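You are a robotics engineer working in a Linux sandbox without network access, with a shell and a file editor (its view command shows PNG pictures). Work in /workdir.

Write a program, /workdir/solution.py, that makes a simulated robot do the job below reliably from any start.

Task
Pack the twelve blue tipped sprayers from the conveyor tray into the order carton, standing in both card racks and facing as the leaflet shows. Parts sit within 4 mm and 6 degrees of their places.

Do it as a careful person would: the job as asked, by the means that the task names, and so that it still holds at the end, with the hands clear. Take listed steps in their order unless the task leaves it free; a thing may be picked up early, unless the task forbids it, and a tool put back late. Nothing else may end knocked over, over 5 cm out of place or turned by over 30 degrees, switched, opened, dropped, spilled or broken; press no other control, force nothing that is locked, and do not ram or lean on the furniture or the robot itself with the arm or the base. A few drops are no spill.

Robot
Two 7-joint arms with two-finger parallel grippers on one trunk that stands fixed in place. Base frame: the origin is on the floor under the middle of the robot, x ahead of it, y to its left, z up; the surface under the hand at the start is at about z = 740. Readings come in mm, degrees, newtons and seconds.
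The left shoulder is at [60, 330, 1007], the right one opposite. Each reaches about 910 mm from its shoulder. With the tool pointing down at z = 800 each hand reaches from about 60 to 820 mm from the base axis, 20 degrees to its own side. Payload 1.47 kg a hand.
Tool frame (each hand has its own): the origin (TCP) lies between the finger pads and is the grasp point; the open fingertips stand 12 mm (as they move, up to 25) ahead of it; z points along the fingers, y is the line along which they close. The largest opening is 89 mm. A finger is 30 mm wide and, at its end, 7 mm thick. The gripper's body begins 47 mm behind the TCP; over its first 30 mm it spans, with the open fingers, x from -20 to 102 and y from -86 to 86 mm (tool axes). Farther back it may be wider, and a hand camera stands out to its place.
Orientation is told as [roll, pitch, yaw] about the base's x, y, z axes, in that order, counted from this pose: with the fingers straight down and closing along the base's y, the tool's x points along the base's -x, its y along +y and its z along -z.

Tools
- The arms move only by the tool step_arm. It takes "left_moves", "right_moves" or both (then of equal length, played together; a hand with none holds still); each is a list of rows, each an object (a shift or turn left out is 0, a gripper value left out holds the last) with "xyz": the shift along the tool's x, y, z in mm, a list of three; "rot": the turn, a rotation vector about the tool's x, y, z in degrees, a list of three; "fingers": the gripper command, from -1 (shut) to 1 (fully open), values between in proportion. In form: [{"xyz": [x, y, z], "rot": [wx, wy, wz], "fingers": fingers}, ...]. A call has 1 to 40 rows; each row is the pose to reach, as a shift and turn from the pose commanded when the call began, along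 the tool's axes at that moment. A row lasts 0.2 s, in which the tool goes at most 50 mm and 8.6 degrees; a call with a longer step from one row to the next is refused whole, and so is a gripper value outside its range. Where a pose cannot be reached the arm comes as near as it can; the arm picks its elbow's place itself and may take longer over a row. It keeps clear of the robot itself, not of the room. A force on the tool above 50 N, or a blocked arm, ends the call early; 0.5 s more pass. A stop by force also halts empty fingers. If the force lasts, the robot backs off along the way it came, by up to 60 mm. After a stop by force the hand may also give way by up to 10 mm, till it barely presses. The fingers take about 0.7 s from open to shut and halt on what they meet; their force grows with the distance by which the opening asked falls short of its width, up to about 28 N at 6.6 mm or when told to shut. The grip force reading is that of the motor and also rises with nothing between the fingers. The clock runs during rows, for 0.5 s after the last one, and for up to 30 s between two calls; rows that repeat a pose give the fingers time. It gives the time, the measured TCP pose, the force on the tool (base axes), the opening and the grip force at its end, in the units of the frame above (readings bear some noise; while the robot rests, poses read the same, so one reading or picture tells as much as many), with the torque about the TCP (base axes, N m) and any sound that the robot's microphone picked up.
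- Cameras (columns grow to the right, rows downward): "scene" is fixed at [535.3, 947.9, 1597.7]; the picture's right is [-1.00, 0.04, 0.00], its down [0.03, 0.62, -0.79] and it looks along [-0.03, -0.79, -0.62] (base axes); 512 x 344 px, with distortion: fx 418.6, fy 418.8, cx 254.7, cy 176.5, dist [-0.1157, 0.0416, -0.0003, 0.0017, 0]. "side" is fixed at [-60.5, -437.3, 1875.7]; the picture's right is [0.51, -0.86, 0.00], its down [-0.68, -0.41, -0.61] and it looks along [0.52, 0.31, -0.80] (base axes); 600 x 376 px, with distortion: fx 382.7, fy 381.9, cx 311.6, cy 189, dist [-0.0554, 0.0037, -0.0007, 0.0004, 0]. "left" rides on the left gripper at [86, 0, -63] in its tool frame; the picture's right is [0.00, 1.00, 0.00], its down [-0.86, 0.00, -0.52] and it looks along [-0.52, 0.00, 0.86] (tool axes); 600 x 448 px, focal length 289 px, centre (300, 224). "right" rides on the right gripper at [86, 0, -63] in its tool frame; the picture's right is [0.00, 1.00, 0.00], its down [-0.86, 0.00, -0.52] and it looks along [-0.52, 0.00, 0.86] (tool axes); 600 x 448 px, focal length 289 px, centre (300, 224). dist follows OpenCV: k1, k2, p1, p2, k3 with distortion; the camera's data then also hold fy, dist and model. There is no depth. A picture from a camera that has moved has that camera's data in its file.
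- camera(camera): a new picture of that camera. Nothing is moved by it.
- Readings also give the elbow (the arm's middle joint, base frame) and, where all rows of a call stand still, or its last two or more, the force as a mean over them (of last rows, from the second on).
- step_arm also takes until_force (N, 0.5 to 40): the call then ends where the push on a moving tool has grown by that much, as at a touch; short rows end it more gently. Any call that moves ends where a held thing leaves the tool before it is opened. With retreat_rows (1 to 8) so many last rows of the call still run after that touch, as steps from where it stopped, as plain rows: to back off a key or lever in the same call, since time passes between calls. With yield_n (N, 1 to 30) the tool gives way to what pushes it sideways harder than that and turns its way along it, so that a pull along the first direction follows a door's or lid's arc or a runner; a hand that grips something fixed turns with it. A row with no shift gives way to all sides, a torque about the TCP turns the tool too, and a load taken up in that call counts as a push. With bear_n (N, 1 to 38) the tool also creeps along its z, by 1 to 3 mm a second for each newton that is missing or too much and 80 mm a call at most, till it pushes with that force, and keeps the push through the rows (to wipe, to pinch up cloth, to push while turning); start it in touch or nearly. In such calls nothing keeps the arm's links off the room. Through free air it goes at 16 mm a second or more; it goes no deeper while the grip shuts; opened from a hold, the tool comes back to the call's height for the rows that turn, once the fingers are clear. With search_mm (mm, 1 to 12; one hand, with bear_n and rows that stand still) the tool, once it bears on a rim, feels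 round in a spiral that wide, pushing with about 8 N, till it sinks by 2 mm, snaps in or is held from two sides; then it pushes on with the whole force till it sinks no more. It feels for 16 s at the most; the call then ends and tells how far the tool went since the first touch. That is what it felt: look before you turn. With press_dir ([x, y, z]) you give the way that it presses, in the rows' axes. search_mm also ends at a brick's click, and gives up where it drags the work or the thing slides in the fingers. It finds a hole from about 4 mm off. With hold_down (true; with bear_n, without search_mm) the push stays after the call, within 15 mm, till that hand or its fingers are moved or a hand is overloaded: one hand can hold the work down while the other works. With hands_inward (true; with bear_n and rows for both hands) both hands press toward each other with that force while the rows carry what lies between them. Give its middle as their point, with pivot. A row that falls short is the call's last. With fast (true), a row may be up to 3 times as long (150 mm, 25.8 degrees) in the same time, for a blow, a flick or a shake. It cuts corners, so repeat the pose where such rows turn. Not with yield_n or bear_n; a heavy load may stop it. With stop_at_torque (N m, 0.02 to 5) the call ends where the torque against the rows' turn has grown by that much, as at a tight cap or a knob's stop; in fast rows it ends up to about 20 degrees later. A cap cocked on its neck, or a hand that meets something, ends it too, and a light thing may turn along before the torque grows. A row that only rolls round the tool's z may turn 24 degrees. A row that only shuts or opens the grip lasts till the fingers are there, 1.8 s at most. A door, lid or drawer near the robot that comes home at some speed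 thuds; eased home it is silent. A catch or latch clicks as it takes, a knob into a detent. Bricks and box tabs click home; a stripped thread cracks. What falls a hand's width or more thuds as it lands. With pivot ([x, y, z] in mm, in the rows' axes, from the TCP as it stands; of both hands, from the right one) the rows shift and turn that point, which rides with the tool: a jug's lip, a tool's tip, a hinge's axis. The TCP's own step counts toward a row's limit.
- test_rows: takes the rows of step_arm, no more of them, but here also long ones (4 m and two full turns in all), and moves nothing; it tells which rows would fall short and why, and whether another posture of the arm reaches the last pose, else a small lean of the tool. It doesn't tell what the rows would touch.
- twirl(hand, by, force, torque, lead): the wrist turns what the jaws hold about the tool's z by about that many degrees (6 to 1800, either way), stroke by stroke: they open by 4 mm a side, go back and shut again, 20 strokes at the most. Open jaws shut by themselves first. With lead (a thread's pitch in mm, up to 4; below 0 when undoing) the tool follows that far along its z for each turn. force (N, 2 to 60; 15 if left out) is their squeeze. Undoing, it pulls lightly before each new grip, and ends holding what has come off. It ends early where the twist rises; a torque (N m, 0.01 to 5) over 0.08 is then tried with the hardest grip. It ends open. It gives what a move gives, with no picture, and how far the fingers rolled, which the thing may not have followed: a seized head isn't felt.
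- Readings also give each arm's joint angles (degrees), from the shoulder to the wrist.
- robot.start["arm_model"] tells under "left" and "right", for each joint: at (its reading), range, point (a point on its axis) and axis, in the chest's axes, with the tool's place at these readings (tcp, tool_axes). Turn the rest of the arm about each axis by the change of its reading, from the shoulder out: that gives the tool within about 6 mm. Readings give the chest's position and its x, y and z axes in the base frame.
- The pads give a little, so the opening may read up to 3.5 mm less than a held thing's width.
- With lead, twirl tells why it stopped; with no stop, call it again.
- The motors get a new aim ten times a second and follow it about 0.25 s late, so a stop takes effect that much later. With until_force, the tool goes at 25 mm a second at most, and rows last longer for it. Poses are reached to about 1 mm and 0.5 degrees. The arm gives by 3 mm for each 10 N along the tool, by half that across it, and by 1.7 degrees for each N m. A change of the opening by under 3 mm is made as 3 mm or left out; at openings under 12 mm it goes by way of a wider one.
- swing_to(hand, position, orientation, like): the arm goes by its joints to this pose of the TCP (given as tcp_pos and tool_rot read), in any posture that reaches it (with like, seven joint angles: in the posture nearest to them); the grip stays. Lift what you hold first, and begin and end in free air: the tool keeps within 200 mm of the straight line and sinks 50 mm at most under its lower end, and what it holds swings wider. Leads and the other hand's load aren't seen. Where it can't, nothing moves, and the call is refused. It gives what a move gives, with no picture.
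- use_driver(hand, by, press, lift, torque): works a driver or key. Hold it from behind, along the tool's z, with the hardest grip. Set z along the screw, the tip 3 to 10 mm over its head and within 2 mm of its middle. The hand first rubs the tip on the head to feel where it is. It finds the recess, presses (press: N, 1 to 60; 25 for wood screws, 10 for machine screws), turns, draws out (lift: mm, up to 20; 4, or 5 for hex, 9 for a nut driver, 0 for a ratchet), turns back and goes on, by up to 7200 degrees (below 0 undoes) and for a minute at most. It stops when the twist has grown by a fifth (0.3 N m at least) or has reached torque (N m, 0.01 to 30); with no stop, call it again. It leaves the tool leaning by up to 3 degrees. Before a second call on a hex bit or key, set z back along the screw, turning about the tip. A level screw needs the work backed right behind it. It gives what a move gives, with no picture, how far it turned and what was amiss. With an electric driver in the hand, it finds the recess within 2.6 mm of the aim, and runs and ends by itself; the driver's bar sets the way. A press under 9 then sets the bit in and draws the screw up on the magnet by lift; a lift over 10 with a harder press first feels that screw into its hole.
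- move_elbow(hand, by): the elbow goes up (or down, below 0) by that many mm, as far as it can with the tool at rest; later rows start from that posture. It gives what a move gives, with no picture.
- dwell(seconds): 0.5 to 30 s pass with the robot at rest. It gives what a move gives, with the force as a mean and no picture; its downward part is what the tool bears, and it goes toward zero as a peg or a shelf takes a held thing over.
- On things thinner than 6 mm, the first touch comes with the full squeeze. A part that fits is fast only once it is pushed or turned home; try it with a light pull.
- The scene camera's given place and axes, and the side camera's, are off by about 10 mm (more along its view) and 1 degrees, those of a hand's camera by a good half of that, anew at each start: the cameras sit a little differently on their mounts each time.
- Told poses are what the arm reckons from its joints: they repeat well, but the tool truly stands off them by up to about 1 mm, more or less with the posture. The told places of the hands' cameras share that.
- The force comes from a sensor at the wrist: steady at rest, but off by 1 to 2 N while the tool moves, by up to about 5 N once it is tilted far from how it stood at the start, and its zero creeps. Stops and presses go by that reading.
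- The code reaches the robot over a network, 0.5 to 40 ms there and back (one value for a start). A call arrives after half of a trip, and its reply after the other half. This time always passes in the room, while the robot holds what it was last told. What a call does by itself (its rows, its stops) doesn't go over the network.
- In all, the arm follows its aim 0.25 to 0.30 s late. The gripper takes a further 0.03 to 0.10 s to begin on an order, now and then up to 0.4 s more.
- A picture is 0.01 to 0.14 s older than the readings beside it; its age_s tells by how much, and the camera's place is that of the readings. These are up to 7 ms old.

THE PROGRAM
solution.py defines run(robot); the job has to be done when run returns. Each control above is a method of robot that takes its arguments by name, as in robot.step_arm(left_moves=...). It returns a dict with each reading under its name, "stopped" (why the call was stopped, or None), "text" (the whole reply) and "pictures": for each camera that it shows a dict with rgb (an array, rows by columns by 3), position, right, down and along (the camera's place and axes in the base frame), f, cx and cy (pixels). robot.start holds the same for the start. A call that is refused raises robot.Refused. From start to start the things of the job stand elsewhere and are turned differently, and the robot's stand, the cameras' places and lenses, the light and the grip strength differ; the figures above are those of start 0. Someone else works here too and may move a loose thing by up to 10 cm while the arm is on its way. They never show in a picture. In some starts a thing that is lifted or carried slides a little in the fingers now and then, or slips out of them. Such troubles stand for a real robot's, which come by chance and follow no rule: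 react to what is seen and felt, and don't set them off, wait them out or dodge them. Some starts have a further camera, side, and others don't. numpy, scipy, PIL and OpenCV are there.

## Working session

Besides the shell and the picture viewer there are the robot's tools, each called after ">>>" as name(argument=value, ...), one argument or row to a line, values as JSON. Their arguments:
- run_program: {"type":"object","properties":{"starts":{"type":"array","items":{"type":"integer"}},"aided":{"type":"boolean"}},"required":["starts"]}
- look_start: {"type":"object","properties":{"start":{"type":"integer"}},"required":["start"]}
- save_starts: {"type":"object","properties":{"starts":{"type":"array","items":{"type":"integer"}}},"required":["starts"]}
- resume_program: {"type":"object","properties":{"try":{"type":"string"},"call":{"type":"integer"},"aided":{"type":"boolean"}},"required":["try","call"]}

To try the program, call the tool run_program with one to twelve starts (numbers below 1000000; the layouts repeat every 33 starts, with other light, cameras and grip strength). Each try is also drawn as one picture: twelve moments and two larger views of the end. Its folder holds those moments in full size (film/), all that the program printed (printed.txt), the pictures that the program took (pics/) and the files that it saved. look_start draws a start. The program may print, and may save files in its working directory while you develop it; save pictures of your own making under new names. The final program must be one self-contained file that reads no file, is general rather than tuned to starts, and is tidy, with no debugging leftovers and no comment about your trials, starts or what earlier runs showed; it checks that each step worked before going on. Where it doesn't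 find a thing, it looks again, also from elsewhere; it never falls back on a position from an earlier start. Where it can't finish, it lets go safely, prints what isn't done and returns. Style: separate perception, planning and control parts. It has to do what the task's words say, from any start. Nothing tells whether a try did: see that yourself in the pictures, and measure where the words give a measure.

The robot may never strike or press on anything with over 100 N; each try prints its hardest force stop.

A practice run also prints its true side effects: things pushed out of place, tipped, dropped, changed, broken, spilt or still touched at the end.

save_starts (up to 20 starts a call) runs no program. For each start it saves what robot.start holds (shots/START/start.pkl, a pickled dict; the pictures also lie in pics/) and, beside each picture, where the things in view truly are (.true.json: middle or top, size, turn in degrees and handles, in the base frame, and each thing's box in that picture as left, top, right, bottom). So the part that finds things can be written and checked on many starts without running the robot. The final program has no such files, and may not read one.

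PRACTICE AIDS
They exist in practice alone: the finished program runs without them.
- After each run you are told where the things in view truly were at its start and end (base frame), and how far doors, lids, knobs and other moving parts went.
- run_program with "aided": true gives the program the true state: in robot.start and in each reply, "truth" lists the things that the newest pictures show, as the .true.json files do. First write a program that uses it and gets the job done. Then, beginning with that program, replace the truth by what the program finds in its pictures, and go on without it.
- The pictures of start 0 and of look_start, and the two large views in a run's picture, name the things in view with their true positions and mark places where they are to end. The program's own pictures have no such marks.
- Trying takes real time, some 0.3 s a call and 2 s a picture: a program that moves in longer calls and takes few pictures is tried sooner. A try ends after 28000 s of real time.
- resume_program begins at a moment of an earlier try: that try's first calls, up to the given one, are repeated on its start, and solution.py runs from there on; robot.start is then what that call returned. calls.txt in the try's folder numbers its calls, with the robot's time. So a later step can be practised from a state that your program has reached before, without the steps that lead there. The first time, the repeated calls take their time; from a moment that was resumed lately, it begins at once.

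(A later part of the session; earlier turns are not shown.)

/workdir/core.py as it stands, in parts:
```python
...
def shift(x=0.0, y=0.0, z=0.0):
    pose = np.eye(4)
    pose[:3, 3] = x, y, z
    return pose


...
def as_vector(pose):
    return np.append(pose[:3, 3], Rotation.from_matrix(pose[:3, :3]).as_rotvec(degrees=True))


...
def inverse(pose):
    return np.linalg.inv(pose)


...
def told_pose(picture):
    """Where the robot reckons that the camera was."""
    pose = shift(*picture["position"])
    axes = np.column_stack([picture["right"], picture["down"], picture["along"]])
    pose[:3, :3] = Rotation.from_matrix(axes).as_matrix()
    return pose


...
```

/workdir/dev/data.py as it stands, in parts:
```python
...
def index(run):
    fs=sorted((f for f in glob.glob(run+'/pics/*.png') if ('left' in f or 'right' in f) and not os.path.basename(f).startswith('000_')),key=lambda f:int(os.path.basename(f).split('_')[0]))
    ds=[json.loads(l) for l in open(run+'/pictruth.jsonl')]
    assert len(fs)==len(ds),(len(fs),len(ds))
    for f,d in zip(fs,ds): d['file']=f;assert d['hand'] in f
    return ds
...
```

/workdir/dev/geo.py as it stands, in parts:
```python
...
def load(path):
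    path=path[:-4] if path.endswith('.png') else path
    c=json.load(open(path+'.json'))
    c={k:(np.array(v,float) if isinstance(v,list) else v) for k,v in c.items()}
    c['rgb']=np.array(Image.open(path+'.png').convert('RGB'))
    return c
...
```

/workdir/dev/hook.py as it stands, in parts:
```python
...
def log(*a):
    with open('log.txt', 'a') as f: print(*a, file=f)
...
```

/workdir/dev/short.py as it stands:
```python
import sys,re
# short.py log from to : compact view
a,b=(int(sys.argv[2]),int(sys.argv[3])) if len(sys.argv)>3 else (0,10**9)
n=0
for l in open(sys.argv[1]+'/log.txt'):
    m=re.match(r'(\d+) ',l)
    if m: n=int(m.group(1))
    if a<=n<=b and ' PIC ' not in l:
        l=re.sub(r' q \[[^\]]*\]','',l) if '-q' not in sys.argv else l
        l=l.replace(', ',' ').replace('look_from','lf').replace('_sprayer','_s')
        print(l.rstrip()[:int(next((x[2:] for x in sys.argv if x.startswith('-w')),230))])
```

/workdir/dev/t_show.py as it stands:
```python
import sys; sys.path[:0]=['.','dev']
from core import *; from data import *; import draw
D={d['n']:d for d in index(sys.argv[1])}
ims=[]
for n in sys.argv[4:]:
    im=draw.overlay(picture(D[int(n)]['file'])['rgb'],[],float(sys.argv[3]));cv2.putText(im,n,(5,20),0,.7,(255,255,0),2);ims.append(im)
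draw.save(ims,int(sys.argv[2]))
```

View /workdir/runs/018_start17/film.png

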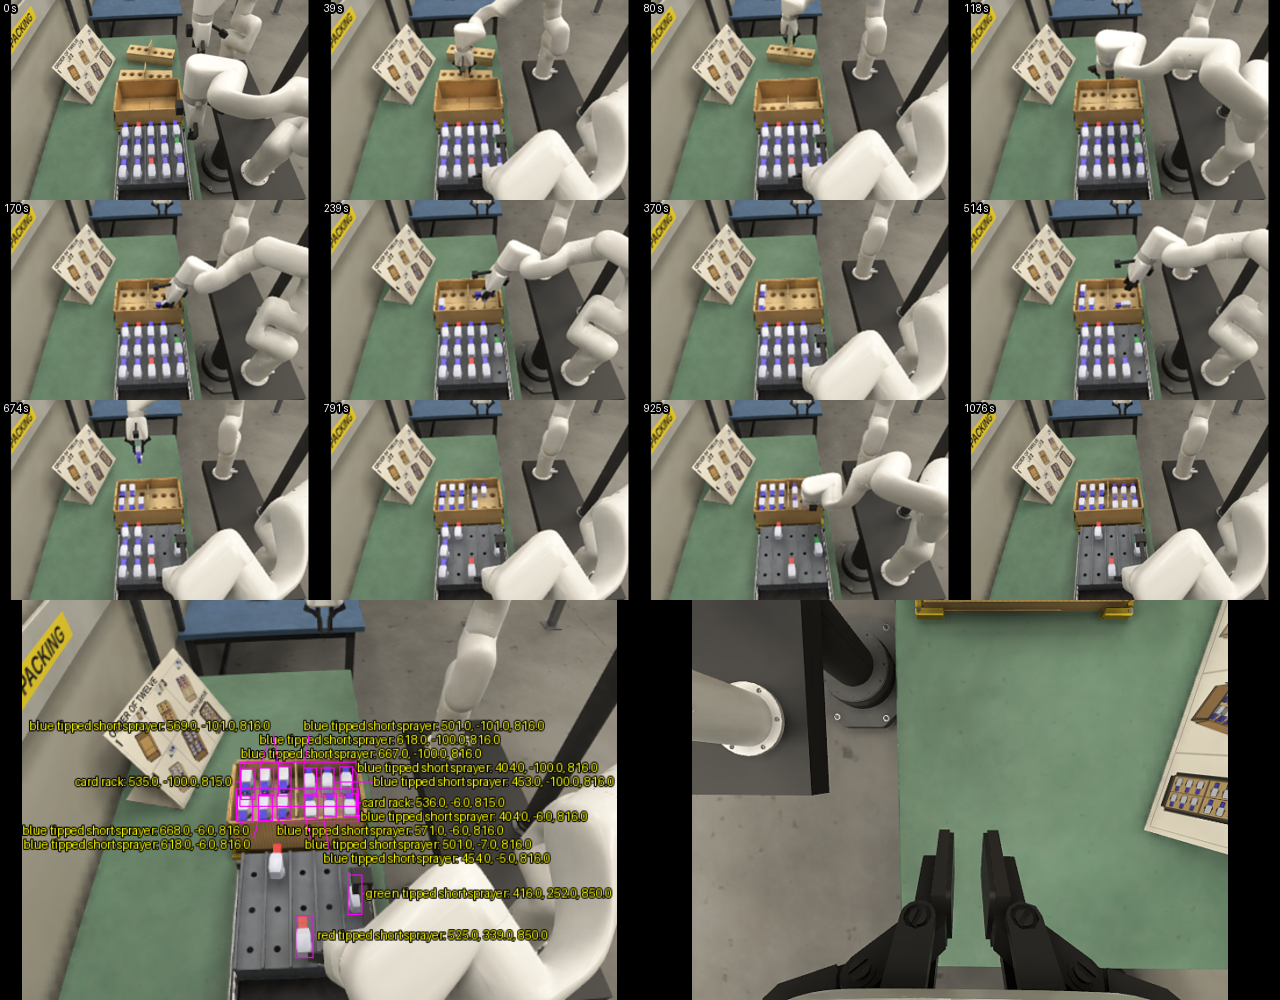

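```bash
cd /workdir && python dev/short.py runs/018_start17 93 190 -w190 | grep -v -E "^        \[" | sed 's/stopped in row/sr/; s/(left hand)//; s/(right hand)//; s/; ~ the tool got//'
```

```text
    > find_upright_ss 2.6s 12
94 t143 l move<lf<look_at_s 9 [414.0 178.4 993.3] [0.0 24.9 93.3] F [-1.2 1.6 -0.6] op 41.6
    > fit_upright_s 0.1s [415.3 172.3 850.0 | -0.0 -0.0 -87.2] q 0.72 err [ 0.7 -0.7  0. ] yaw -0.2 tilt 0.0/0
96 t145 l move<grip_s<take_s 6 [414.1 192.4 935.1] [0.0 24.9 92.7] F [-1.1 1.5 -0.7] op 38.7
97 t147 l touch<feel<grip_s 9 [414.8 179.4 908.0] [0.0 24.9 92.7] F [-1.2 1.6 -0.8] op 38.7
98 t148 l set_fingers<seize<grip_s 1 [415.4 179.5 908.4] [0.0 24.9 92.6] F [-1.0 1.5 0.0] op 28.0
    > fit_held_s 0.2s [416.1 171.8 850.6 | -0.1 0.1 -87.0] q 0.96 err [ 0.5 -1.2 -0.4] yaw -0.0 tilt 0.1/1 vs expected [-0.2 0.9 0.3 | -0.1 -0.0 0.3]
    > held same [-0.2 0.0 0.3 | 0.0 -0.0 0.0] dm 0.9 err [-0.4 -1.2 -0.4] yaw -0.3 tilt 0.1/1
100 t150 l move<take_s<load_left_hand 7 [415.7 179.3 983.3] [0.0 24.9 92.7] F [-1.1 1.5 -1.1] op 28.0
101 t152 l move<take_s<load_left_hand 4 [415.0 179.3 1054.6] [0.0 25.3 92.7] F [-1.3 1.4 -1.0] op 28.0
102 t155 l move<lf<bring_over 13 [363.3 4.8 1054.8] [0.1 25.1 179.8] F [0.4 0.9 0.1] op 28.0
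    > fit_held_s 0.2s [370.3 3.3 997.1 | -0.2 -0.1 0.0] q 0.98 err [ 0.3 -1.7  0.1] yaw 0.0 tilt 0.3/1 vs expected [0.0 -0.1 0.0 | -0.1 -0.1 0.3]
    > held same [-0.2 0.0 0.3 | 0.0 -0.1 0.0] dm -0.0 err [ 0.3 -1.6  0.1] yaw -0.2 tilt 0.2/1
    > refit_rack 0.0s [535.1 -4.2 820.0 | -0.0 0.0 -0.2] err [-0.9 -2.2 -0. ] yaw -0.2 tilt 0.0/0[1 2]
104 t158 l move<lf<thread_tube 9 [444.8 4.5 954.1] [0.1 25.1 179.8] F [0.2 0.7 0.2] op 28.0
    > fit_held_s 0.2s [452.5 2.8 896.6 | -0.2 -0.1 0.0] q 0.95 err [ 0.5 -2.2 -0.4] yaw 0.0 tilt 0.2/1 vs expected [-0.1 -0.1 -0.0 | -0.1 0.1 0.2]
    > held same [-0.3 0.0 0.3 | 0.0 0.0 0.0] dm -0.0 err [ 0.5 -2.2 -0.4] yaw -0.2 tilt 0.2/1
106 t161 l touch<thread_tube<put 13 [446.1 4.6 923.7] [0.1 25.1 179.8] F [0.3 0.9 0.2] op 28.0
107 t164 l touch<set_down<put 10 [446.1 3.9 887.3] [0.1 25.1 179.8] F [0.3 0.9 0.1] op 28.0
    > fit_held_s 0.3s [453.4 2.4 830.1 | -0.2 -0.2 0.1] q 0.98 err [ 0.4 -1.6  0.1] yaw 0.1 tilt 0.3/0 vs expected [0.1 -0.1 0.0 | -0.1 -0.1 0.3]
    > held same [-0.2 0.0 0.4 | 0.0 -0.1 0.0] dm -0.0 err [ 0.4 -1.6  0.1] yaw -0.2 tilt 0.2/0
    > refit_rack 0.0s [535.8 -4.0 820.0 | -0.0 -0.0 -0.2] err [-0.2 -2.  -0. ] yaw -0.2 tilt 0.0/0[2]
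    > sight (0 1 0) [0.6 0.1]
109 t166 l touch<set_down<put 10 [446.2 4.5 876.7] [-0.1 24.8 179.8] F [0.3 0.9 -0.1] op 28.0 sr 9 : TOUCH
110 t167 l move<lift<set_down 3 [446.1 4.4 887.9] [-0.1 24.8 179.8] F [0.3 0.6 -0.1] op 28.0
    > fit_held_s 0.2s [453.1 3.1 830.2 | -0.1 0.1 0.0] q 0.98 err [ 0.1 -1.9  0.2] yaw 0.0 tilt 0.1/0 vs expected [-0.0 -0.1 -0.0 | -0.1 0.0 0.2]
    > held same [-0.2 0.0 0.4 | 0.0 -0.1 0.0] dm -0.0 err [ 0.1 -1.8  0.2] yaw -0.2 tilt 0.1/0
    > refit_rack 0.0s [535.4 -4.6 820.0 | -0.0 -0.0 -0.2] err [-0.6 -1.6 -0. ] yaw -0.2 tilt 0.0/0[2]
    > sight (0 1 0) [-0.3 -0.6]
112 t170 l touch<set_down<put 10 [446.1 3.3 877.2] [-0.1 24.8 179.8] F [0.4 0.7 0.0] op 28.0 sr 8 : TOUCH
113 t171 l move<lift<set_down 3 [446.1 3.7 887.6] [-0.1 24.8 179.8] F [0.4 0.7 -0.2] op 28.0
    > fit_held_s 0.2s [453.3 2.2 830.0 | -0.1 0.1 0.0] q 0.98 err [ 0.3 -1.8 -0. ] yaw 0.0 tilt 0.1/0 vs expected [0.0 -0.1 0.0 | -0.1 0.0 0.2]
    > held same [-0.2 0.0 0.4 | 0.0 -0.1 0.0] dm -0.0 err [ 0.3 -1.8 -0. ] yaw -0.2 tilt 0.1/0
    > refit_rack 0.0s [535.6 -5.1 820.0 | -0.0 -0.0 -0.2] err [-0.4 -2.1 -0. ] yaw -0.2 tilt 0.0/0[2]
    > sight (0 1 0) [ 0.2 -0.4]
115 t173 l touch<set_down<put 10 [447.8 3.5 876.9] [-0.1 24.8 179.8] F [0.3 0.8 0.2] op 28.0 sr 8 : TOUCH
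116 t174 l move<lift<set_down 3 [447.7 3.6 887.2] [-0.1 24.8 179.8] F [0.3 0.7 -0.3] op 28.0
    > fit_held_s 0.2s [454.8 2.3 829.9 | -0.1 0.1 0.0] q 0.98 err [-0.2 -1.7 -0.1] yaw 0.0 tilt 0.1/0 vs expected [0.0 -0.1 0.0 | -0.1 -0.0 0.2]
    > held same [-0.1 0.0 0.4 | 0.0 -0.1 0.0] dm -0.0 err [-0.2 -1.7 -0.1] yaw -0.2 tilt 0.1/0
    > refit_rack 0.0s [536.0 -5.0 820.0 | -0.0 0.0 -0.2] err [-0. -2. -0.] yaw -0.2 tilt 0.0/0[2]
    > sight (0 1 0) [0.4 0. ]
118 t177 l touch<set_down<put 10 [446.9 4.4 874.0] [-0.1 24.8 179.8] F [0.6 0.9 0.8] op 28.0 sr 10 : TOUCH
119 t178 l set_fingers<set_down<put 1 [446.9 4.5 873.9] [-0.1 24.8 179.8] F [0.4 0.9 0.4] op 32.0
120 t180 l move<back_off<set_down 7 [435.7 4.4 899.3] [-0.1 24.8 179.8] F [0.2 0.7 -0.1] op 32.0
121 t182 l move<rise<go_home 5 [435.1 4.4 1010.0] [-0.1 24.8 179.8] F [0.4 0.9 0.1] op 32.0
122 t185 l go_home<load_right_hand<pack_s 0 [440.2 450.1 1099.8] [-0.2 25.0 90.2] F [-1.0 1.2 -0.6] op 32.0
123 t190 r move<lf<look_at_s 20 [446.9 4.3 958.8] [0.0 25.0 179.8] F [-0.2 0.1 0.7] op 41.9
    > fit_s_in_hole 0.1s [455.0 3.9 816.0 | -0.0 -0.0 0.2] q 0.96 err [ 1.  -1.1  0. ] yaw 0.2 tilt 0.0/0
125 t192 r move<grip_s<take_s 6 [436.0 3.9 900.9] [0.0 25.0 179.8] F [-0.2 0.5 0.7] op 38.7
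126 t194 r touch<feel<grip_s 8 [448.4 3.3 874.2] [0.1 25.0 -179.7] F [0.1 0.2 0.6] op 38.7
127 t195 r set_fingers<seize<grip_s 1 [448.4 3.3 874.3] [0.1 25.0 -179.7] F [0.0 0.3 0.9] op 28.0
    > fit_held_s 0.2s [455.4 2.1 816.9 | -0.0 -0.1 0.9] q 0.96 err [ 1.4 -1.8 -0.1] yaw -0.1 tilt 0.1/1 vs expected [-0.4 0.1 1.0 | 0.1 0.0 0.7]
    > held same [-0.4 0.0 1.0 | 0.0 0.0 0.0] dm 0.1 err [ 1.4 -2.1 -0.1] yaw -0.8 tilt 0.2/1
129 t197 r move<take_s<load_right_hand 7 [448.5 3.8 948.9] [0.1 25.0 -179.8] F [-0.7 0.5 0.3] op 28.0
130 t199 r move<take_s<load_right_hand 5 [448.3 3.8 1054.0] [0.1 25.0 -179.8] F [-0.6 0.2 0.1] op 28.0
131 t202 r move<lf<bring_over 14 [665.9 -104.5 1053.5] [-0.2 25.2 -90.3] F [-0.7 0.6 -0.3] op 28.0
    > fit_held_s 0.2s [666.7 -98.1 996.5 | 0.1 -0.4 90.5] q 0.98 err [ 2.6 -1.1  0.5] yaw 0.5 tilt 0.4/1 vs expected [0.1 -0.0 -0.1 | 0.0 -0.2 0.7]
    > held same [-0.3 0.0 0.9 | 0.0 -0.2 0.0] dm -0.1 err [ 2.6 -1.1  0.5] yaw -0.2 tilt 0.4/1
    > refit_rack 0.0s [537.7 -3.9 820.0 | -0.0 0.0 -0.0] err [ 1.7 -0.9 -0. ] yaw -0.0 tilt 0.0/0[4 5]
133 t205 r move<lf<thread_tube 9 [658.0 -18.2 953.6] [5.0 24.7 -87.8] F [-0.4 0.3 -0.2] op 28.0
    > fit_held_s 0.2s [663.2 -12.2 896.7 | -4.5 0.2 90.8] q 0.95 err [ 2.1 -0.2  0.7] yaw -0.2 tilt 4.5/4 vs expected [-0.1 0.1 0.0 | 0.1 0.1 0.7]
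    > held same [-0.4 0.0 0.9 | 0.0 -0.0 0.0] dm 0.0 err [ 2.3 -0.2  0.7] yaw -0.9 tilt 4.6/4
135 t208 r touch<thread_tube<put 13 [660.8 -18.8 923.9] [5.0 24.7 -87.8] F [-0.5 0.5 0.0] op 28.0
136 t211 r touch<set_down<put 10 [663.3 -18.4 887.7] [5.0 25.2 -88.3] F [-0.4 0.3 -0.3] op 28.0
    > fit_held_s 0.2s [668.4 -11.8 830.8 | -4.5 -0.4 90.3] q 0.92 err [2.4 0.2 0.8] yaw 0.3 tilt 4.6/4 vs expected [0.1 0.0 -0.1 | 0.0 -0.1 0.6]
    > held same [-0.3 0.0 0.8 | 0.0 -0.1 0.0] dm -0.0 err [2.5 0.2 0.8] yaw -0.4 tilt 4.6/4
    > refit_rack 0.0s [537.2 -3.7 820.0 | -0.0 0.0 -0.0] err [ 1.2 -0.7  0. ] yaw -0.0 tilt 0.0/0[4]
    > sight (0 5 90) [-0.5  0.1]
138 t214 r touch<set_down<put 10 [664.6 -18.2 875.0] [5.0 24.7 -87.8] F [-0.4 0.6 0.4] op 28.0 sr 9 : TOUCH
139 t215 r set_fingers<set_down<put 1 [664.6 -18.2 875.0] [5.0 24.7 -87.8] F [-0.4 0.8 0.3] op 32.0
140 t216 r move<back_off<set_down 6 [662.5 -30.1 899.8] [5.0 24.7 -87.8] F [-0.6 0.5 0.2] op 32.0
141 t218 r move<lf<look_at_s 4 [668.1 -18.5 958.6] [-0.1 25.1 -90.0] F [-0.4 0.3 -0.2] op 41.9
    > fit_s_in_hole 0.1s [670.1 -12.9 816.0 | 0.0 -0.0 89.1] q 0.84 err [ 1.3 -0.9  0. ] yaw 0.1 tilt 0.0/0
143 t219 r move<rise<go_home 4 [668.5 -18.2 1010.9] [-0.1 25.1 -90.0] F [-0.4 0.8 0.0] op 41.9
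144 t222 r go_home<pack_s<<lambda> 0 [440.6 -469.3 1100.2] [0.1 24.8 -90.1] F [-0.5 0.6 0.2] op 41.9
145 t224 l move<lf<look_at_s 7 [415.4 352.7 992.9] [0.1 25.0 86.3] F [-1.2 1.3 -0.8] op 41.9
    > fit_upright_s 0.1s [414.5 345.8 850.0 | 0.0 -0.0 -94.6] q 0.78 err [-0.2 -1.2  0. ] yaw -0.6 tilt 0.0/0
147 t226 l move<grip_s<take_s 6 [416.3 365.9 934.9] [-0.3 25.0 85.4] F [-1.2 1.3 -0.8] op 38.7
148 t228 l touch<feel<grip_s 8 [415.8 353.1 907.8] [-0.3 25.0 85.4] F [-1.2 1.4 -0.8] op 38.7
149 t229 l set_fingers<seize<grip_s 1 [415.9 353.2 907.9] [-0.3 25.0 85.4] F [-1.1 1.3 -0.6] op 28.0
    > fit_held_s 0.2s [414.8 345.6 850.7 | 0.2 0.0 -94.6] q 0.99 err [-0.9 -1.4  0.7] yaw -0.6 tilt 0.2/0 vs expected [-0.5 -0.1 0.7 | -0.1 0.0 -0.1]
    > held same [-0.5 0.0 0.7 | 0.0 0.0 0.0] dm -0.0 err [-0.7 -1.4  0.7] yaw -0.4 tilt 0.2/0
151 t231 l move<take_s<load_left_hand 7 [415.5 352.3 983.7] [0.2 25.0 85.7] F [-1.1 1.4 -1.2] op 28.0
152 t233 l move<take_s<load_left_hand 4 [414.6 351.8 1053.9] [0.2 25.0 85.7] F [-1.2 1.4 -1.2] op 28.0
153 t236 l move<lf<bring_over 16 [363.2 4.0 1053.2] [-0.2 25.0 179.6] F [0.2 0.7 0.0] op 28.0
    > fit_held_s 0.2s [370.2 2.8 996.2 | 0.0 0.1 -0.5] q 0.98 err [ 0.2 -1.2  0.2] yaw -0.5 tilt 0.1/0 vs expected [-0.1 -0.1 -0.1 | -0.0 0.1 -0.1]
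    > held same [-0.6 0.0 0.7 | 0.0 0.1 0.0] dm -0.0 err [ 0.2 -1.2  0.2] yaw -0.4 tilt 0.1/0
    > refit_rack 0.0s [536.6 -5.7 820.0 | -0.0 0.0 0.0] err [-0.4 -2.7 -0. ] yaw 0.0 tilt 0.0/0[1 2]
155 t239 l move<lf<thread_tube 9 [448.1 3.2 953.7] [0.0 25.2 -179.8] F [0.5 0.6 0.1] op 28.0
    > fit_held_s 0.2s [455.0 2.1 896.4 | -0.1 -0.0 0.1] q 0.98 err [-0.  -1.9 -0.6] yaw 0.1 tilt 0.1/0 vs expected [-0.1 -0.0 0.0 | -0.0 0.1 -0.1]
    > held same [-0.7 0.0 0.7 | 0.0 0.2 0.0] dm -0.0 err [-0.  -1.8 -0.6] yaw 0.2 tilt 0.1/0
157 t243 l touch<thread_tube<put 14 [448.8 2.7 923.4] [0.0 25.2 -179.8] F [0.2 0.7 0.1] op 28.0
158 t245 l touch<set_down<put 10 [448.7 3.1 887.1] [0.0 25.1 179.8] F [0.3 0.8 0.1] op 28.0
    > fit_held_s 0.2s [455.7 1.8 830.0 | -0.1 -0.1 -0.3] q 1.00 err [-0.3 -1.2  0. ] yaw -0.3 tilt 0.2/0 vs expected [0.2 -0.0 0.0 | -0.0 -0.1 -0.1]
    > held same [-0.6 0.0 0.7 | 0.0 0.1 0.0] dm -0.0 err [-0.3 -1.2  0. ] yaw -0.2 tilt 0.1/0
    > refit_rack 0.0s [536.7 -5.2 820.0 | -0.0 0.0 0.0] err [-0.3 -2.2 -0. ] yaw 0.0 tilt 0.0/0[2]
    > sight (0 1 0) [-0.8 -0.1]
160 t248 l touch<set_down<put 10 [447.6 2.4 876.9] [-0.1 25.1 179.8] F [0.3 1.0 0.2] op 28.0 sr 7 : TOUCH
161 t249 l move<lift<set_down 3 [447.7 2.5 888.0] [0.0 25.2 179.8] F [0.3 0.5 -0.2] op 28.0
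    > fit_held_s 0.2s [454.4 1.3 830.6 | -0.1 -0.1 -0.3] q 1.00 err [ 0.4 -1.8 -0.4] yaw -0.3 tilt 0.2/0 vs expected [-0.0 -0.0 -0.0 | -0.0 -0.0 -0.0]
    > held same [-0.6 0.0 0.7 | 0.0 0.1 0.0] dm -0.0 err [ 0.4 -1.7 -0.4] yaw -0.2 tilt 0.1/0
    > refit_rack 0.0s [536.6 -5.3 820.0 | -0.0 0.0 0.0] err [-0.4 -2.3 -0. ] yaw 0.0 tilt 0.0/0[2]
    > sight (0 1 0) [-0.1 -0.1]
163 t251 l touch<set_down<put 10 [447.4 2.8 876.3] [0.0 25.1 -179.7] F [0.3 0.6 0.1] op 28.0 sr 8 : TOUCH
164 t252 l move<lift<set_down 3 [447.4 3.1 887.3] [0.0 25.1 -179.7] F [0.2 0.5 0.0] op 28.0
    > fit_held_s 0.2s [454.5 1.4 830.1 | -0.1 -0.1 0.2] q 1.00 err [ 0.5 -1.5  0.1] yaw 0.2 tilt 0.1/0 vs expected [0.0 -0.0 0.0 | -0.0 -0.0 -0.0]
    > held same [-0.6 0.0 0.7 | 0.0 0.1 0.0] dm -0.0 err [ 0.5 -1.5  0.1] yaw 0.3 tilt 0.1/0
    > refit_rack 0.0s [536.7 -5.9 820.0 | -0.0 0.0 0.0] err [-0.3 -1.9 -0. ] yaw 0.0 tilt 0.0/0[2]
    > sight (0 1 0) [ 0.1 -0.6]
166 t255 l touch<set_down<put 10 [448.9 1.8 877.2] [-0.1 25.1 -179.7] F [0.4 0.9 0.4] op 28.0 sr 8 : TOUCH
167 t256 l move<lift<set_down 3 [449.4 1.8 887.3] [0.0 25.1 -179.7] F [0.3 0.6 0.2] op 28.0
    > fit_held_s 0.2s [456.4 0.5 830.1 | -0.1 -0.1 0.3] q 1.00 err [ 0.4 -1.5  0.1] yaw 0.3 tilt 0.1/0 vs expected [-0.0 -0.0 -0.0 | -0.0 0.0 -0.0]
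    > held same [-0.6 0.0 0.7 | 0.0 0.1 0.0] dm -0.0 err [ 0.4 -1.5  0.1] yaw 0.3 tilt 0.1/0
    > refit_rack 0.0s [536.7 -5.8 820.0 | -0.0 0.0 0.0] err [-0.3 -1.8 -0. ] yaw 0.0 tilt 0.0/0[2]
    > sight (0 1 0) [-0.1  0.2]
169 t259 l touch<set_down<put 10 [447.6 3.3 873.6] [-0.1 25.1 179.8] F [0.3 0.7 0.5] op 28.0 sr 10 : TOUCH
170 t260 l set_fingers<set_down<put 1 [447.6 3.2 873.6] [-0.1 25.1 179.8] F [0.2 0.6 0.3] op 32.0
171 t261 l move<back_off<set_down 6 [435.9 3.3 898.5] [-0.1 25.1 179.8] F [0.4 0.7 0.3] op 32.0
172 t263 l move<rise<go_home 5 [434.9 3.3 1010.2] [-0.1 25.1 179.7] F [0.2 0.8 0.5] op 32.0
173 t266 l go_home<load_right_hand<pack_s 0 [439.5 450.7 1100.0] [-0.1 25.1 89.7] F [-1.1 1.3 -0.6] op 32.0
174 t272 r move<lf<look_at_s 20 [449.3 3.9 957.7] [0.3 25.1 179.9] F [-0.1 0.2 0.4] op 41.9
      aim-err [ 0.8 -0.2  1.3 -0.2  0.1  0.1]
    > fit_s_in_hole 0.1s [455.5 3.0 816.0 | -0.0 -0.0 -0.2] q 0.97 err [ 0.5 -1.   0. ] yaw -0.2 tilt 0.0/0
176 t273 r move<grip_s<take_s 6 [436.4 2.6 900.0] [0.3 25.1 179.9] F [-0.3 0.5 0.0] op 38.7
177 t276 r touch<feel<grip_s 8 [448.9 2.5 873.3] [-0.2 25.0 179.7] F [-0.2 0.1 0.3] op 38.7
178 t276 r set_fingers<seize<grip_s 1 [448.8 2.5 873.4] [-0.2 25.0 179.7] F [-0.5 0.2 0.5] op 28.0
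    > fit_held_s 0.2s [455.8 1.6 816.9 | 0.2 0.1 0.1] q 0.95 err [ 0.8 -0.4 -0.1] yaw 0.1 tilt 0.2/0 vs expected [-0.5 0.2 1.5 | 0.0 0.1 0.3]
    > held SLID [-0.5 0.0 1.5 | 0.0 0.1 0.0] [-0.5 0.0 1.5 | 0.0 0.1 0.0] dm 0.2 err [ 0.8 -0.7 -0.1] yaw -0.2 tilt 0.2/0
180 t279 r move<take_s<load_right_hand 7 [449.4 3.0 948.5] [0.2 25.2 179.9] F [-0.2 0.5 0.2] op 28.0
181 t280 r move<take_s<load_right_hand 5 [449.2 3.0 1053.1] [0.2 25.2 179.8] F [-0.2 0.5 0.3] op 28.0
182 t284 r move<lf<bring_over 14 [668.8 -199.8 1052.4] [0.0 25.4 -89.8] F [-0.1 0.7 -0.1] op 28.0
    > fit_held_s 0.2s [669.5 -193.3 995.8 | -0.1 -0.5 90.4] q 0.95 err [ 1.4 -1.3 -0.1] yaw 0.4 tilt 0.6/0 vs expected [0.3 -0.0 -0.1 | -0.0 -0.3 0.2]
    > held same [-0.2 0.0 1.4 | 0.0 -0.2 0.0] dm -0.0 err [ 1.4 -1.3 -0.1] yaw 0.1 tilt 0.6/0
    > refit_rack 0.0s [537.9 -100.2 820.0 | -0.0 0.0 0.0] err [ 1.9 -1.2 -0. ] yaw 0.0 tilt 0.0/0[4 5]
184 t286 r move<lf<thread_tube 9 [657.6 -114.8 952.9] [4.8 24.6 -87.9] F [-0.7 0.5 -0.5] op 28.0
    > fit_held_s 0.2s [662.5 -108.9 896.2 | -4.4 0.3 90.3] q 0.92 err [ 1.4 -0.9  0.2] yaw 0.3 tilt 4.4/4 vs expected [-0.2 0.0 -0.1 | 0.0 0.2 0.2]
    > held same [-0.4 0.0 1.4 | 0.0 -0.0 0.0] dm -0.0 err [ 1.4 -0.9  0.2] yaw 0.1 tilt 4.4/4
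186 t289 r touch<thread_tube<put 12 [660.7 -115.0 923.3] [4.8 25.2 -87.9] F [0.0 0.6 -0.4] op 28.0
187 t292 r touch<set_down<put 10 [663.0 -114.5 887.3] [4.8 25.1 -87.9] F [-0.2 0.8 -0.5] op 28.0
    > fit_held_s 0.2s [668.0 -108.4 830.8 | -4.4 -0.1 90.2] q 0.89 err [ 2.  -1.4  0.8] yaw 0.2 tilt 4.4/4 vs expected [-0.2 0.0 0.1 | -0.0 0.2 0.1]
    > held same [-0.6 0.0 1.5 | 0.0 0.2 0.0] dm 0.0 err [ 2.  -1.4  0.8] yaw 0.1 tilt 4.4/4
    > refit_rack 0.0s [537.7 -100.0 820.0 | -0.0 0.0 0.0] err [ 1.7 -1.   0. ] yaw 0.0 tilt 0.0/0[4]
    > sight (1 5 90) [0.2 0.1]
189 t295 r touch<set_down<put 10 [664.3 -113.9 874.5] [4.8 25.2 -87.9] F [-0.1 0.8 0.4] op 28.0 sr 9 : TOUCH
190 t296 r set_fingers<set_down<put 1 [664.3 -113.9 874.5] [4.8 25.2 -87.9] F [-0.2 0.7 -0.1] op 32.0
```

```bash
cd /workdir && cat > dev/t_tool.py <<'E'
import sys,re; sys.path[:0]=['.','dev']
from core import *; from data import *
np.set_printoptions(precision=2,suppress=True,linewidth=200)
run=sys.argv[1]
last={}
R={}
for l in open(run+'/log.txt'):
    m=re.match(r'(\d+) t\d+ ([lr]) \S+ \d+ (\[.*?\]) (\[.*?\])',l)
    if m:
        p=shift(*eval(m[3]));p[:3,:3]=Rotation.from_euler('xyz',eval(m[4]),degrees=True).as_matrix()@np.diag([-1.,1,-1]);last[m[2]]=p
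    m=re.match(r'(\d+) PIC ([lr])',l)
    if m and m[2] in last: R[int(m[1])]=last[m[2]]
E={'left':[],'right':[]}
for d in index(run):
    if d['n'] in R:
        pic=json.load(open(d['file'][:-4]+'.json'))
        tool=told_pose(pic)@inverse(np.array(d['cit']))
        e=as_vector(inverse(R[d['n']])@tool);E[d['hand']].append(e)
        if int(sys.argv[2])<d['n']<int(sys.argv[3]): print(d['n'],d['hand'],e,d['tag'][1:3])
for h in E: print(h,np.mean(E[h],0),np.std(E[h],0))
print(pic)
E
python dev/t_tool.py runs/018_start17 95 135
```

```text
99 left [ 0.9   0.54  0.56  0.03  0.01 -0.06] ['grip_sprayer', 'take_sprayer']
103 left [ 0.11  1.24  0.14 -0.03 -0.02 -0.05] ['look_from', 'bring_over']
105 left [ 0.9   1.46  0.2  -0.05 -0.   -0.05] ['look_from', 'thread_tube']
108 left [ 0.5   1.26 -0.23 -0.04 -0.03 -0.05] ['set_down', 'put']
111 left [ 0.3   1.17  0.2  -0.13  0.03 -0.01] ['set_down', 'put']
114 left [ 0.51  1.37  0.18 -0.13  0.02 -0.01] ['set_down', 'put']
117 left [ 0.54  1.18 -0.15 -0.13  0.02 -0.02] ['set_down', 'put']
124 right [ 0.23  1.37  0.12 -0.12  0.06 -0.01] ['look_from', 'look_at_sprayer']
128 right [ 0.07  1.29  0.44 -0.04  0.12  0.02] ['grip_sprayer', 'take_sprayer']
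132 right [-0.51  0.79 -0.29 -0.08  0.02 -0.06] ['look_from', 'bring_over']
134 right [-0.44  0.71 -0.15 -0.05  0.08 -0.02] ['look_from', 'thread_tube']
left [ 0.75  0.87  0.21 -0.06  0.02 -0.02] [0.27 0.31 0.17 0.04 0.03 0.03]
right [-0.26  0.87  0.12 -0.05  0.04 -0.03] [0.3  0.31 0.21 0.03 0.04 0.03]
{'position': [536.3, -105.6, 1175.0], 'right': [1.0, 0.0007, -0.0009], 'down': [0.0008, -0.994, 0.1092], 'along': [-0.0008, -0.1092, -0.994], 'f': 289.3, 'cx': 300.0, 'cy': 224.0, 'age_s': 0.034}
```

```bash
cd /workdir && cat > dev/t_tool2.py <<'E'
import sys,re; sys.path[:0]=['.','dev']
from core import *; from data import *
np.set_printoptions(precision=2,suppress=True,linewidth=200)
for run in sys.argv[1:]:
    last={};R={}
    for l in open(run+'/log.txt'):
        m=re.match(r'(\d+) t\d+ ([lr]) \S+ \d+ (\[.*?\]) (\[.*?\])',l)
        if m:
            p=shift(*eval(m[3]));p[:3,:3]=Rotation.from_euler('xyz',eval(m[4]),degrees=True).as_matrix()@np.diag([-1.,1,-1]);last[m[2]]=p
        m=re.match(r'(\d+) PIC ([lr])',l)
        if m and m[2] in last: R[int(m[1])]=last[m[2]]
    ds=index(run)
    for h in ('left','right'):
        A,b,rr=[],[],[]
        for d in ds:
            if d['n'] in R and d['hand']==h:
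                c=told_pose(json.load(open(d['file'][:-4]+'.json')));t=R[d['n']]
                A.append(np.hstack([np.eye(3),t[:3,:3]]));b.append(c[:3,3]-t[:3,3]);rr.append((t[:3,:3],c[:3,:3],np.array(d['cit'])[:3,:3]))
        if len(A)<5: continue
        A=np.vstack(A);b=np.concatenate(b);x=np.linalg.lstsq(A,b,rcond=None)[0];r=(A@x-b).reshape(-1,3)
        A2=np.vstack([np.hstack([np.eye(3),t]) for t,c,k in rr]);b2=np.concatenate([Rotation.from_matrix(c@k.T@t.T).as_rotvec(degrees=True) for t,c,k in rr]);y=np.linalg.lstsq(A2,b2,rcond=None)[0]
        print(run[5:],h[0],'w',x[:3],'c',x[3:],'res',r.std(0),np.abs(r).max(),'rot',y[:3],(A2@y-b2).std().round(2))
E
python dev/t_tool2.py runs/018_* runs/015_start{0,7,17} runs/017_start{3,5,10,14}
```

```text
018_start17 l w [ 0.02 -0.51  1.05] c [ 86.07   0.01 -62.82] res [0.15 0.15 0.15] 0.5551894630910112 rot [-0.03 -0.02 -0.1 ] 0.03
018_start17 r w [-0.08 -0.53  0.44] c [ 86.15  -0.01 -62.96] res [0.15 0.15 0.16] 0.45625680636698007 rot [-0.03 -0.02 -0.01] 0.03
018_start9 l w [ 0.28 -0.71  0.56] c [ 86.39  -0.02 -63.55] res [0.16 0.14 0.17] 0.4934216754951728 rot [-0.04 -0.04 -0.04] 0.03
018_start9 r w [ 0.24 -0.68  0.48] c [ 86.14  -0.04 -63.04] res [0.16 0.14 0.16] 0.415125133278508 rot [-0.04 -0.02 -0.02] 0.03
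015_start0 l w [-0.57  0.02  0.87] c [ 86.17  -0.   -62.95] res [0.15 0.15 0.16] 0.5351459787470105 rot [-0.07  0.03  0.06] 0.03
015_start0 r w [-0.54  0.05  0.27] c [ 86.16  -0.   -63.11] res [0.13 0.16 0.16] 0.47856122638143006 rot [-0.06  0.02  0.02] 0.03
015_start7 l w [ 0.55 -0.18  0.91] c [ 86.13  -0.08 -63.02] res [0.18 0.15 0.16] 0.44519585826380137 rot [-0.03  0.03 -0.03] 0.03
015_start7 r w [ 0.48 -0.23  0.43] c [ 86.15   0.02 -63.01] res [0.15 0.16 0.15] 0.370332198791985 rot [-0.02  0.03 -0.03] 0.03
015_start17 l w [-0.   -0.53  0.79] c [ 86.17  -0.   -63.04] res [0.16 0.16 0.17] 0.46090198192184073 rot [-0.04 -0.02  0.  ] 0.03
015_start17 r w [-0.09 -0.54  0.3 ] c [ 86.22  -0.03 -63.08] res [0.17 0.15 0.15] 0.3846545346759669 rot [-0.02 -0.03  0.01] 0.03
017_start3 l w [0.4  0.41 1.26] c [ 86.09   0.02 -62.62] res [0.12 0.13 0.17] 0.31573223990925925 rot [-0.02  0.01 -0.03] 0.03
017_start3 r w [0.46 0.33 0.42] c [ 86.14   0.06 -62.98] res [0.14 0.14 0.15] 0.42468932395260595 rot [-0.03  0.    0.01] 0.03
017_start5 l w [ 0.59 -0.33  0.25] c [ 86.49  -0.12 -63.83] res [0.15 0.17 0.18] 0.30281191142747943 rot [-0.03  0.08  0.08] 0.03
017_start5 r w [ 0.58 -0.34  0.31] c [ 86.21  -0.   -63.19] res [0.15 0.12 0.14] 0.4264556876333927 rot [-0.05  0.07  0.04] 0.02
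017_start10 l w [0.22 0.79 0.6 ] c [ 86.33   0.12 -63.54] res [0.21 0.11 0.25] 0.36783995565727423 rot [ 0.06 -0.02  0.01] 0.02
017_start10 r w [0.2  0.69 0.28] c [ 86.27  -0.08 -63.23] res [0.16 0.16 0.17] 0.3991785540871575 rot [ 0.08 -0.05 -0.01] 0.03
017_start14 l w [-0.54  0.09 -0.03] c [ 86.49  -0.03 -63.63] res [0.09 0.09 0.16] 0.30893260891082264 rot [ 0.03  0.04 -0.09] 0.03
017_start14 r w [-0.37  0.2   0.22] c [ 86.22  -0.   -63.16] res [0.15 0.16 0.15] 0.40004250923229057 rot [ 0.02  0.04 -0.07] 0.03
```

```bash
cd /workdir && cat > dev/s.sh <<'E'
#!/bin/bash
r=$1; shift
python dev/short.py runs/$r "$@" | grep -v -E "^        \[" | sed 's/stopped in row/sr/; s/(left hand)//; s/(right hand)//; s/; ~ the tool got//'
E
chmod +x dev/s.sh; dev/s.sh 018_start17 190 206 -w170; echo ...; dev/s.sh 018_start17 622 640 -w170;  python dev/t_show.py runs/018_start17 2 1.5 193 202 $(python - <<'E'
import json
print(*[d['n'] for d in map(json.loads,open('/workdir/runs/018_start17/pictruth.jsonl')) if 'views_into_carton' in d['tag'] and d['n']>600][:2])
E
)
```

```text
190 t296 r set_fingers<set_down<put 1 [664.3 -113.9 874.5] [4.8 25.2 -87.9] F [-0.2 0.7 -0.1] op 32.0
191 t297 r move<back_off<set_down 6 [662.2 -126.4 899.9] [4.9 25.2 -87.9] F [-0.6 0.5 0.2] op 32.0
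192 t299 r move<lf<look_at_s 4 [668.6 -114.5 959.0] [0.0 25.0 -90.0] F [-0.4 0.5 0.0] op 41.9
    > fit_s_in_hole 0.1s [669.1 -108.8 816.0 | 0.0 -0.0 86.2] q 0.78 err [ 1.7 -0.8  0. ] yaw 0.2 tilt 0.0/0
194 t300 r move<grip_s<settle 6 [665.0 -127.8 900.9] [4.9 25.1 -91.9] F [-0.3 0.7 -0.2] op 33.9
195 t302 r touch<feel<grip_s 8 [665.7 -126.3 897.5] [5.0 25.1 -91.8] F [0.1 0.5 0.8] op 33.9 sr 3 : TOUCH
196 t303 r touch<feel<grip_s 13 [665.7 -126.2 897.5] [4.9 25.1 -91.8] F [-0.5 0.7 0.7] op 33.9 sr 2 : TOUCH
TROUBLE Trouble the fingers do not get around a sprayer ['grip_s' 'settle' 'pack_s' '<lambda>']
197 t304 r move<back_off<clear_hands 5 [662.2 -138.9 923.7] [4.9 25.1 -91.9] F [-0.3 0.5 -0.1] op 33.9
198 t306 r move<rise<go_home 4 [662.3 -139.4 1010.3] [4.9 25.1 -91.9] F [-0.7 0.6 -0.2] op 33.9
199 t308 r go_home<clear_hands<after_s_trouble 0 [439.7 -470.0 1100.9] [0.3 24.8 -90.2] F [-0.9 0.5 0.7] op 33.9
200 t312 r move<lf<look_at_s 20 [447.0 1.9 958.8] [0.0 25.1 -179.8] F [0.0 0.2 0.3] op 41.9
    > fit_s_in_hole 0.2s [455.7 4.8 816.0 | -0.0 0.0 -11.7] q 0.00 err [  -6.5 -161.9  -34. ] yaw 77.3 tilt 0.0/0
202 t314 r move<lf<look_at_s 3 [432.4 2.9 983.8] [0.0 25.2 -179.8] F [-0.3 0.4 0.1] op 41.9
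    > fit_s_in_hole 0.3s [458.1 4.2 816.0 | -0.0 0.0 -7.1] q 0.00 err [  -3.9 -161.8  -34. ] yaw 81.9 tilt 0.0/0
204 t315 r move<lf<look_at_s 4 [461.4 2.5 944.2] [0.1 24.9 -180.0] F [-0.7 0.4 0.2] op 41.9
    > fit_s_in_hole 0.2s [463.7 5.1 816.0 | -0.0 0.0 -8.6] q 0.00 err [   1.6 -161.1  -34. ] yaw 80.4 tilt 0.0/0
206 t317 r move<rise<go_home 4 [462.2 2.5 1010.7] [0.1 24.9 -180.0] F [-0.1 0.1 0.0] op 41.9
...
622 t964 r move<rise<go_home 4 [536.5 -6.8 1009.7] [0.0 0.0 -89.8] F [-1.1 0.2 -0.5] op 14.1
623 t966 r go_home<clear_hands 0 [440.1 -470.3 1100.4] [0.2 24.9 -89.7] F [-1.0 0.2 -0.6] op 14.1
624 t970 r move<lf<look_at_s 14 [668.6 -114.5 958.3] [0.1 25.1 -90.1] F [-0.9 0.7 -0.3] op 41.9
    > fit_s_in_hole 0.1s [667.4 -109.3 816.0 | 0.0 -0.0 86.3] q 0.86 err [ 0.9 -1.3  0. ] yaw 0.3 tilt 0.0/0
626 t971 r move<grip_s<settle 6 [663.5 -129.1 901.2] [4.9 25.0 -91.4] F [-0.9 0.5 -0.5] op 33.9
627 t972 r touch<feel<grip_s 9 [664.9 -127.6 897.1] [4.9 25.0 -91.4] F [-1.1 0.6 -0.1] op 33.9 sr 3 : TOUCH
      aim-err [-0.4  0.9 -0.   0.1 -0.1 -0.1]
628 t974 r touch<feel<grip_s 13 [664.9 -126.0 897.0] [5.0 25.0 -91.4] F [-0.4 0.4 0.5] op 33.9 sr 3 : TOUCH
      aim-err [ 1.   0.8 -0.  -0.  -0.1 -0.1]
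629 t975 r touch<feel<grip_s 13 [665.0 -126.0 897.1] [5.0 25.0 -91.4] F [-1.5 0.4 0.9] op 33.9 sr 3 : TOUCH
      aim-err [ 1.   0.9 -0.1 -0.  -0.1 -0.1]
TROUBLE Trouble the fingers do not get around a sprayer ['grip_s' 'settle' 'pack_s' '<lambda>']
630 t976 r move<back_off<clear_hands 5 [661.4 -139.5 923.5] [4.9 25.0 -91.4] F [-1.1 0.4 -0.1] op 33.9
631 t978 r move<rise<go_home 4 [661.1 -139.7 1010.4] [4.9 25.0 -91.4] F [-1.1 0.5 -0.5] op 33.9
632 t979 r go_home<clear_hands<after_s_trouble 0 [440.3 -470.2 1100.0] [0.3 24.9 -89.9] F [-1.0 0.6 -0.2] op 33.9
633 t984 r move<lf<look_at_s 20 [445.6 0.6 958.8] [0.1 24.8 -179.6] F [-0.9 0.0 -0.3] op 41.9
    > fit_s_in_hole 0.2s [442.6 -1.0 814.9 | 11.7 -3.9 -51.0] q 0.23 err [-5.4 -2.2 -0.5] yaw 44.0 tilt 12.3/0
635 t985 r move<lf<look_at_s 3 [430.6 0.7 984.4] [-0.1 25.0 -179.7] F [-0.8 -0.2 -0.1] op 41.9
    > fit_s_in_hole 0.2s [447.4 -12.4 815.2 | 11.4 -20.1 -48.2] q 0.22 err [ -0.6 -13.    2. ] yaw 46.8 tilt 23.0/0
637 t987 r move<lf<look_at_s 4 [460.8 1.0 944.0] [-0.1 25.0 -179.7] F [-0.9 0.2 -0.1] op 41.9
    > fit_s_in_hole 0.2s [455.9 -4.9 824.9 | -11.5 25.6 -41.1] q 0.09 err [ 8.3 -4.6  5.5] yaw 53.9 tilt 27.9/0
639 t988 r move<rise<go_home 4 [460.5 0.6 1009.7] [-0.1 25.0 -179.7] F [-1.1 0.1 0.1] op 41.9
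640 t992 r go_home<after_s_trouble<<lambda> 0 [440.1 -470.3 1100.4] [0.2 25.0 -90.0] F [-1.2 0.4 -0.2] op 41.9Traceback (most recent call last):
  File "/workdir/dev/t_show.py", line 6, in <module>
    im=draw.overlay(picture(D[int(n)]['file'])['rgb'],[],float(sys.argv[3]));cv2.putText(im,n,(5,20),0,.7,(255,255,0),2);ims.append(im)
                            ~^^^^^^^^
KeyError: 202
```

```bash
cd /workdir && dev/s.sh 018_start17 612 621 -w170; python - <<'E'
import json
print(*[(d['n'],d['tag'][2]) for d in map(json.loads,open('/workdir/runs/018_start17/pictruth.jsonl')) if 590<d['n']<630])
E
python dev/t_show.py runs/018_start17 2 1.6 188 193 625 $(python - <<'E'
import json
print(*[d['n'] for d in map(json.loads,open('/workdir/runs/018_start17/pictruth.jsonl')) if 'views_into_carton' in d['tag'] and d['n']>600][:1])
E
)
```

```text
612 t947 r touch<feel<shift_rack 6 [537.4 -6.7 895.8] [0.1 0.1 -90.1] F [-1.0 0.1 0.2] op 14.1 sr 3 : TOUCH
      aim-err [ 0.5  0.8  0.  -0.1  0.1  0.2]
TROUBLE Trouble a rack's tab could not be gripped ['shift_rack' 'inspect']
613 t949 r move<back_off<clear_hands 5 [537.2 -7.3 925.8] [0.0 0.1 -90.1] F [-1.1 0.1 -0.4] op 14.1
614 t950 r move<rise<go_home 4 [536.3 -7.3 1010.0] [0.0 0.1 -90.1] F [-1.0 0.1 -0.1] op 14.1
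615 t952 r go_home<clear_hands 0 [440.1 -470.4 1100.3] [0.1 25.0 -89.9] F [-0.7 0.5 -0.4] op 14.1
616 t955 r move<lf<views_into_carton 10 [535.5 -157.1 1081.1] [0.2 25.1 -89.8] F [-1.2 0.6 -0.2] op 14.1
    > fit_carton 0.0s [535.5 -51.2 746.0 | 0.0 0.0 0.1][('right flap' [535.0 -153.0 890.0])]
    > fit_upright_s 0.1s [454.5 -93.5 816.0 | -0.0 0.0 -94.6] q 0.85 err [ 0.8 -1.5 -0. ] yaw 0.4 tilt 0.0/0
    > fit_upright_s 0.1s [455.0 1.6 816.0 | 0.0 -0.0 -95.0] q 0.79 err [ 1.3 -1.3 -0. ] yaw -0.0 tilt 0.0/0
    > fit_upright_s 0.1s [501.1 -94.7 816.0 | -0.0 0.0 -89.8] q 0.98 err [ 1.2 -1.7  0. ] yaw 0.2 tilt 0.0/0
    > fit_upright_s 0.1s [502.1 -0.2 816.0 | -0.0 -0.0 -89.6] q 0.84 err [ 1.2 -1.2 -0. ] yaw 0.4 tilt 0.0/0
    > fit_upright_s 0.1s [668.8 -14.7 816.0 | -0.0 0.0 89.0] q 0.98 err [ 0.9 -0.7  0. ] yaw 0.0 tilt 0.0/0
    > fit_upright_s 0.1s [404.6 1.0 816.0 | -0.0 -0.0 -94.0] q 0.88 err [ 1.1 -1.  -0. ] yaw 0.0 tilt 0.0/0
    > fit_upright_s 0.1s [571.4 -15.6 816.0 | -0.0 0.0 90.1] q 0.93 err [ 1.4 -0.6  0. ] yaw -0.9 tilt 0.0/0
    > fit_upright_s 0.1s [619.5 -109.6 816.0 | -0.0 0.0 90.1] q 0.93 err [ 1.4 -0.6  0. ] yaw 0.1 tilt 0.0/0
    > fit_upright_s 0.1s [619.4 -14.9 816.0 | -0.0 0.0 90.1] q 0.92 err [ 1.4 -0.9 -0. ] yaw -0.9 tilt 0.0/0
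    > fit_upright_s 0.1s [405.0 -93.0 816.0 | -0.0 0.0 -93.7] q 0.93 err [ 0.5 -2.   0. ] yaw 0.3 tilt 0.0/0
    > fit_upright_s 0.1s [569.6 -110.0 816.0 | -0.0 0.0 89.9] q 0.86 err [ 1.7 -1.   0. ] yaw -0.1 tilt 0.0/0
    > measured {(0 0): [0.2 -4.0 -4.1] (0 1): [2.1 -3.5 -5.2] (0 2): [0.7 -5.5 0.3] (0 3): [2.0 -5.0 -0.1] (0 4): [1.5 -4.4 -0.0] (0 5): [2.4 -4.3 -1.1] (1 0): [0.4 -1.1 
618 t958 r move<shift_rack<inspect 9 [536.3 -7.1 915.8] [0.0 0.0 -89.8] F [-1.0 -0.1 -0.3] op 14.1
619 t960 r touch<feel<shift_rack 8 [536.7 -6.6 895.8] [-0.1 0.0 -89.7] F [-0.8 0.1 0.5] op 14.1 sr 6 : TOUCH
620 t961 r touch<feel<shift_rack 6 [537.0 -6.9 895.8] [0.0 0.0 -89.7] F [-0.8 0.1 0.3] op 14.1 sr 3 : TOUCH
TROUBLE Trouble a rack's tab could not be gripped ['shift_rack' 'inspect']
621 t963 r move<back_off<clear_hands 5 [536.6 -7.2 925.6] [0.0 0.0 -89.8] F [-0.9 0.0 -0.1] op 14.1
(592, 'look_at_sprayer') (597, 'settle') (600, 'settle') (605, 'look_at_sprayer') (609, 'views_into_carton') (617, 'views_into_carton') (625, 'look_at_sprayer')
```

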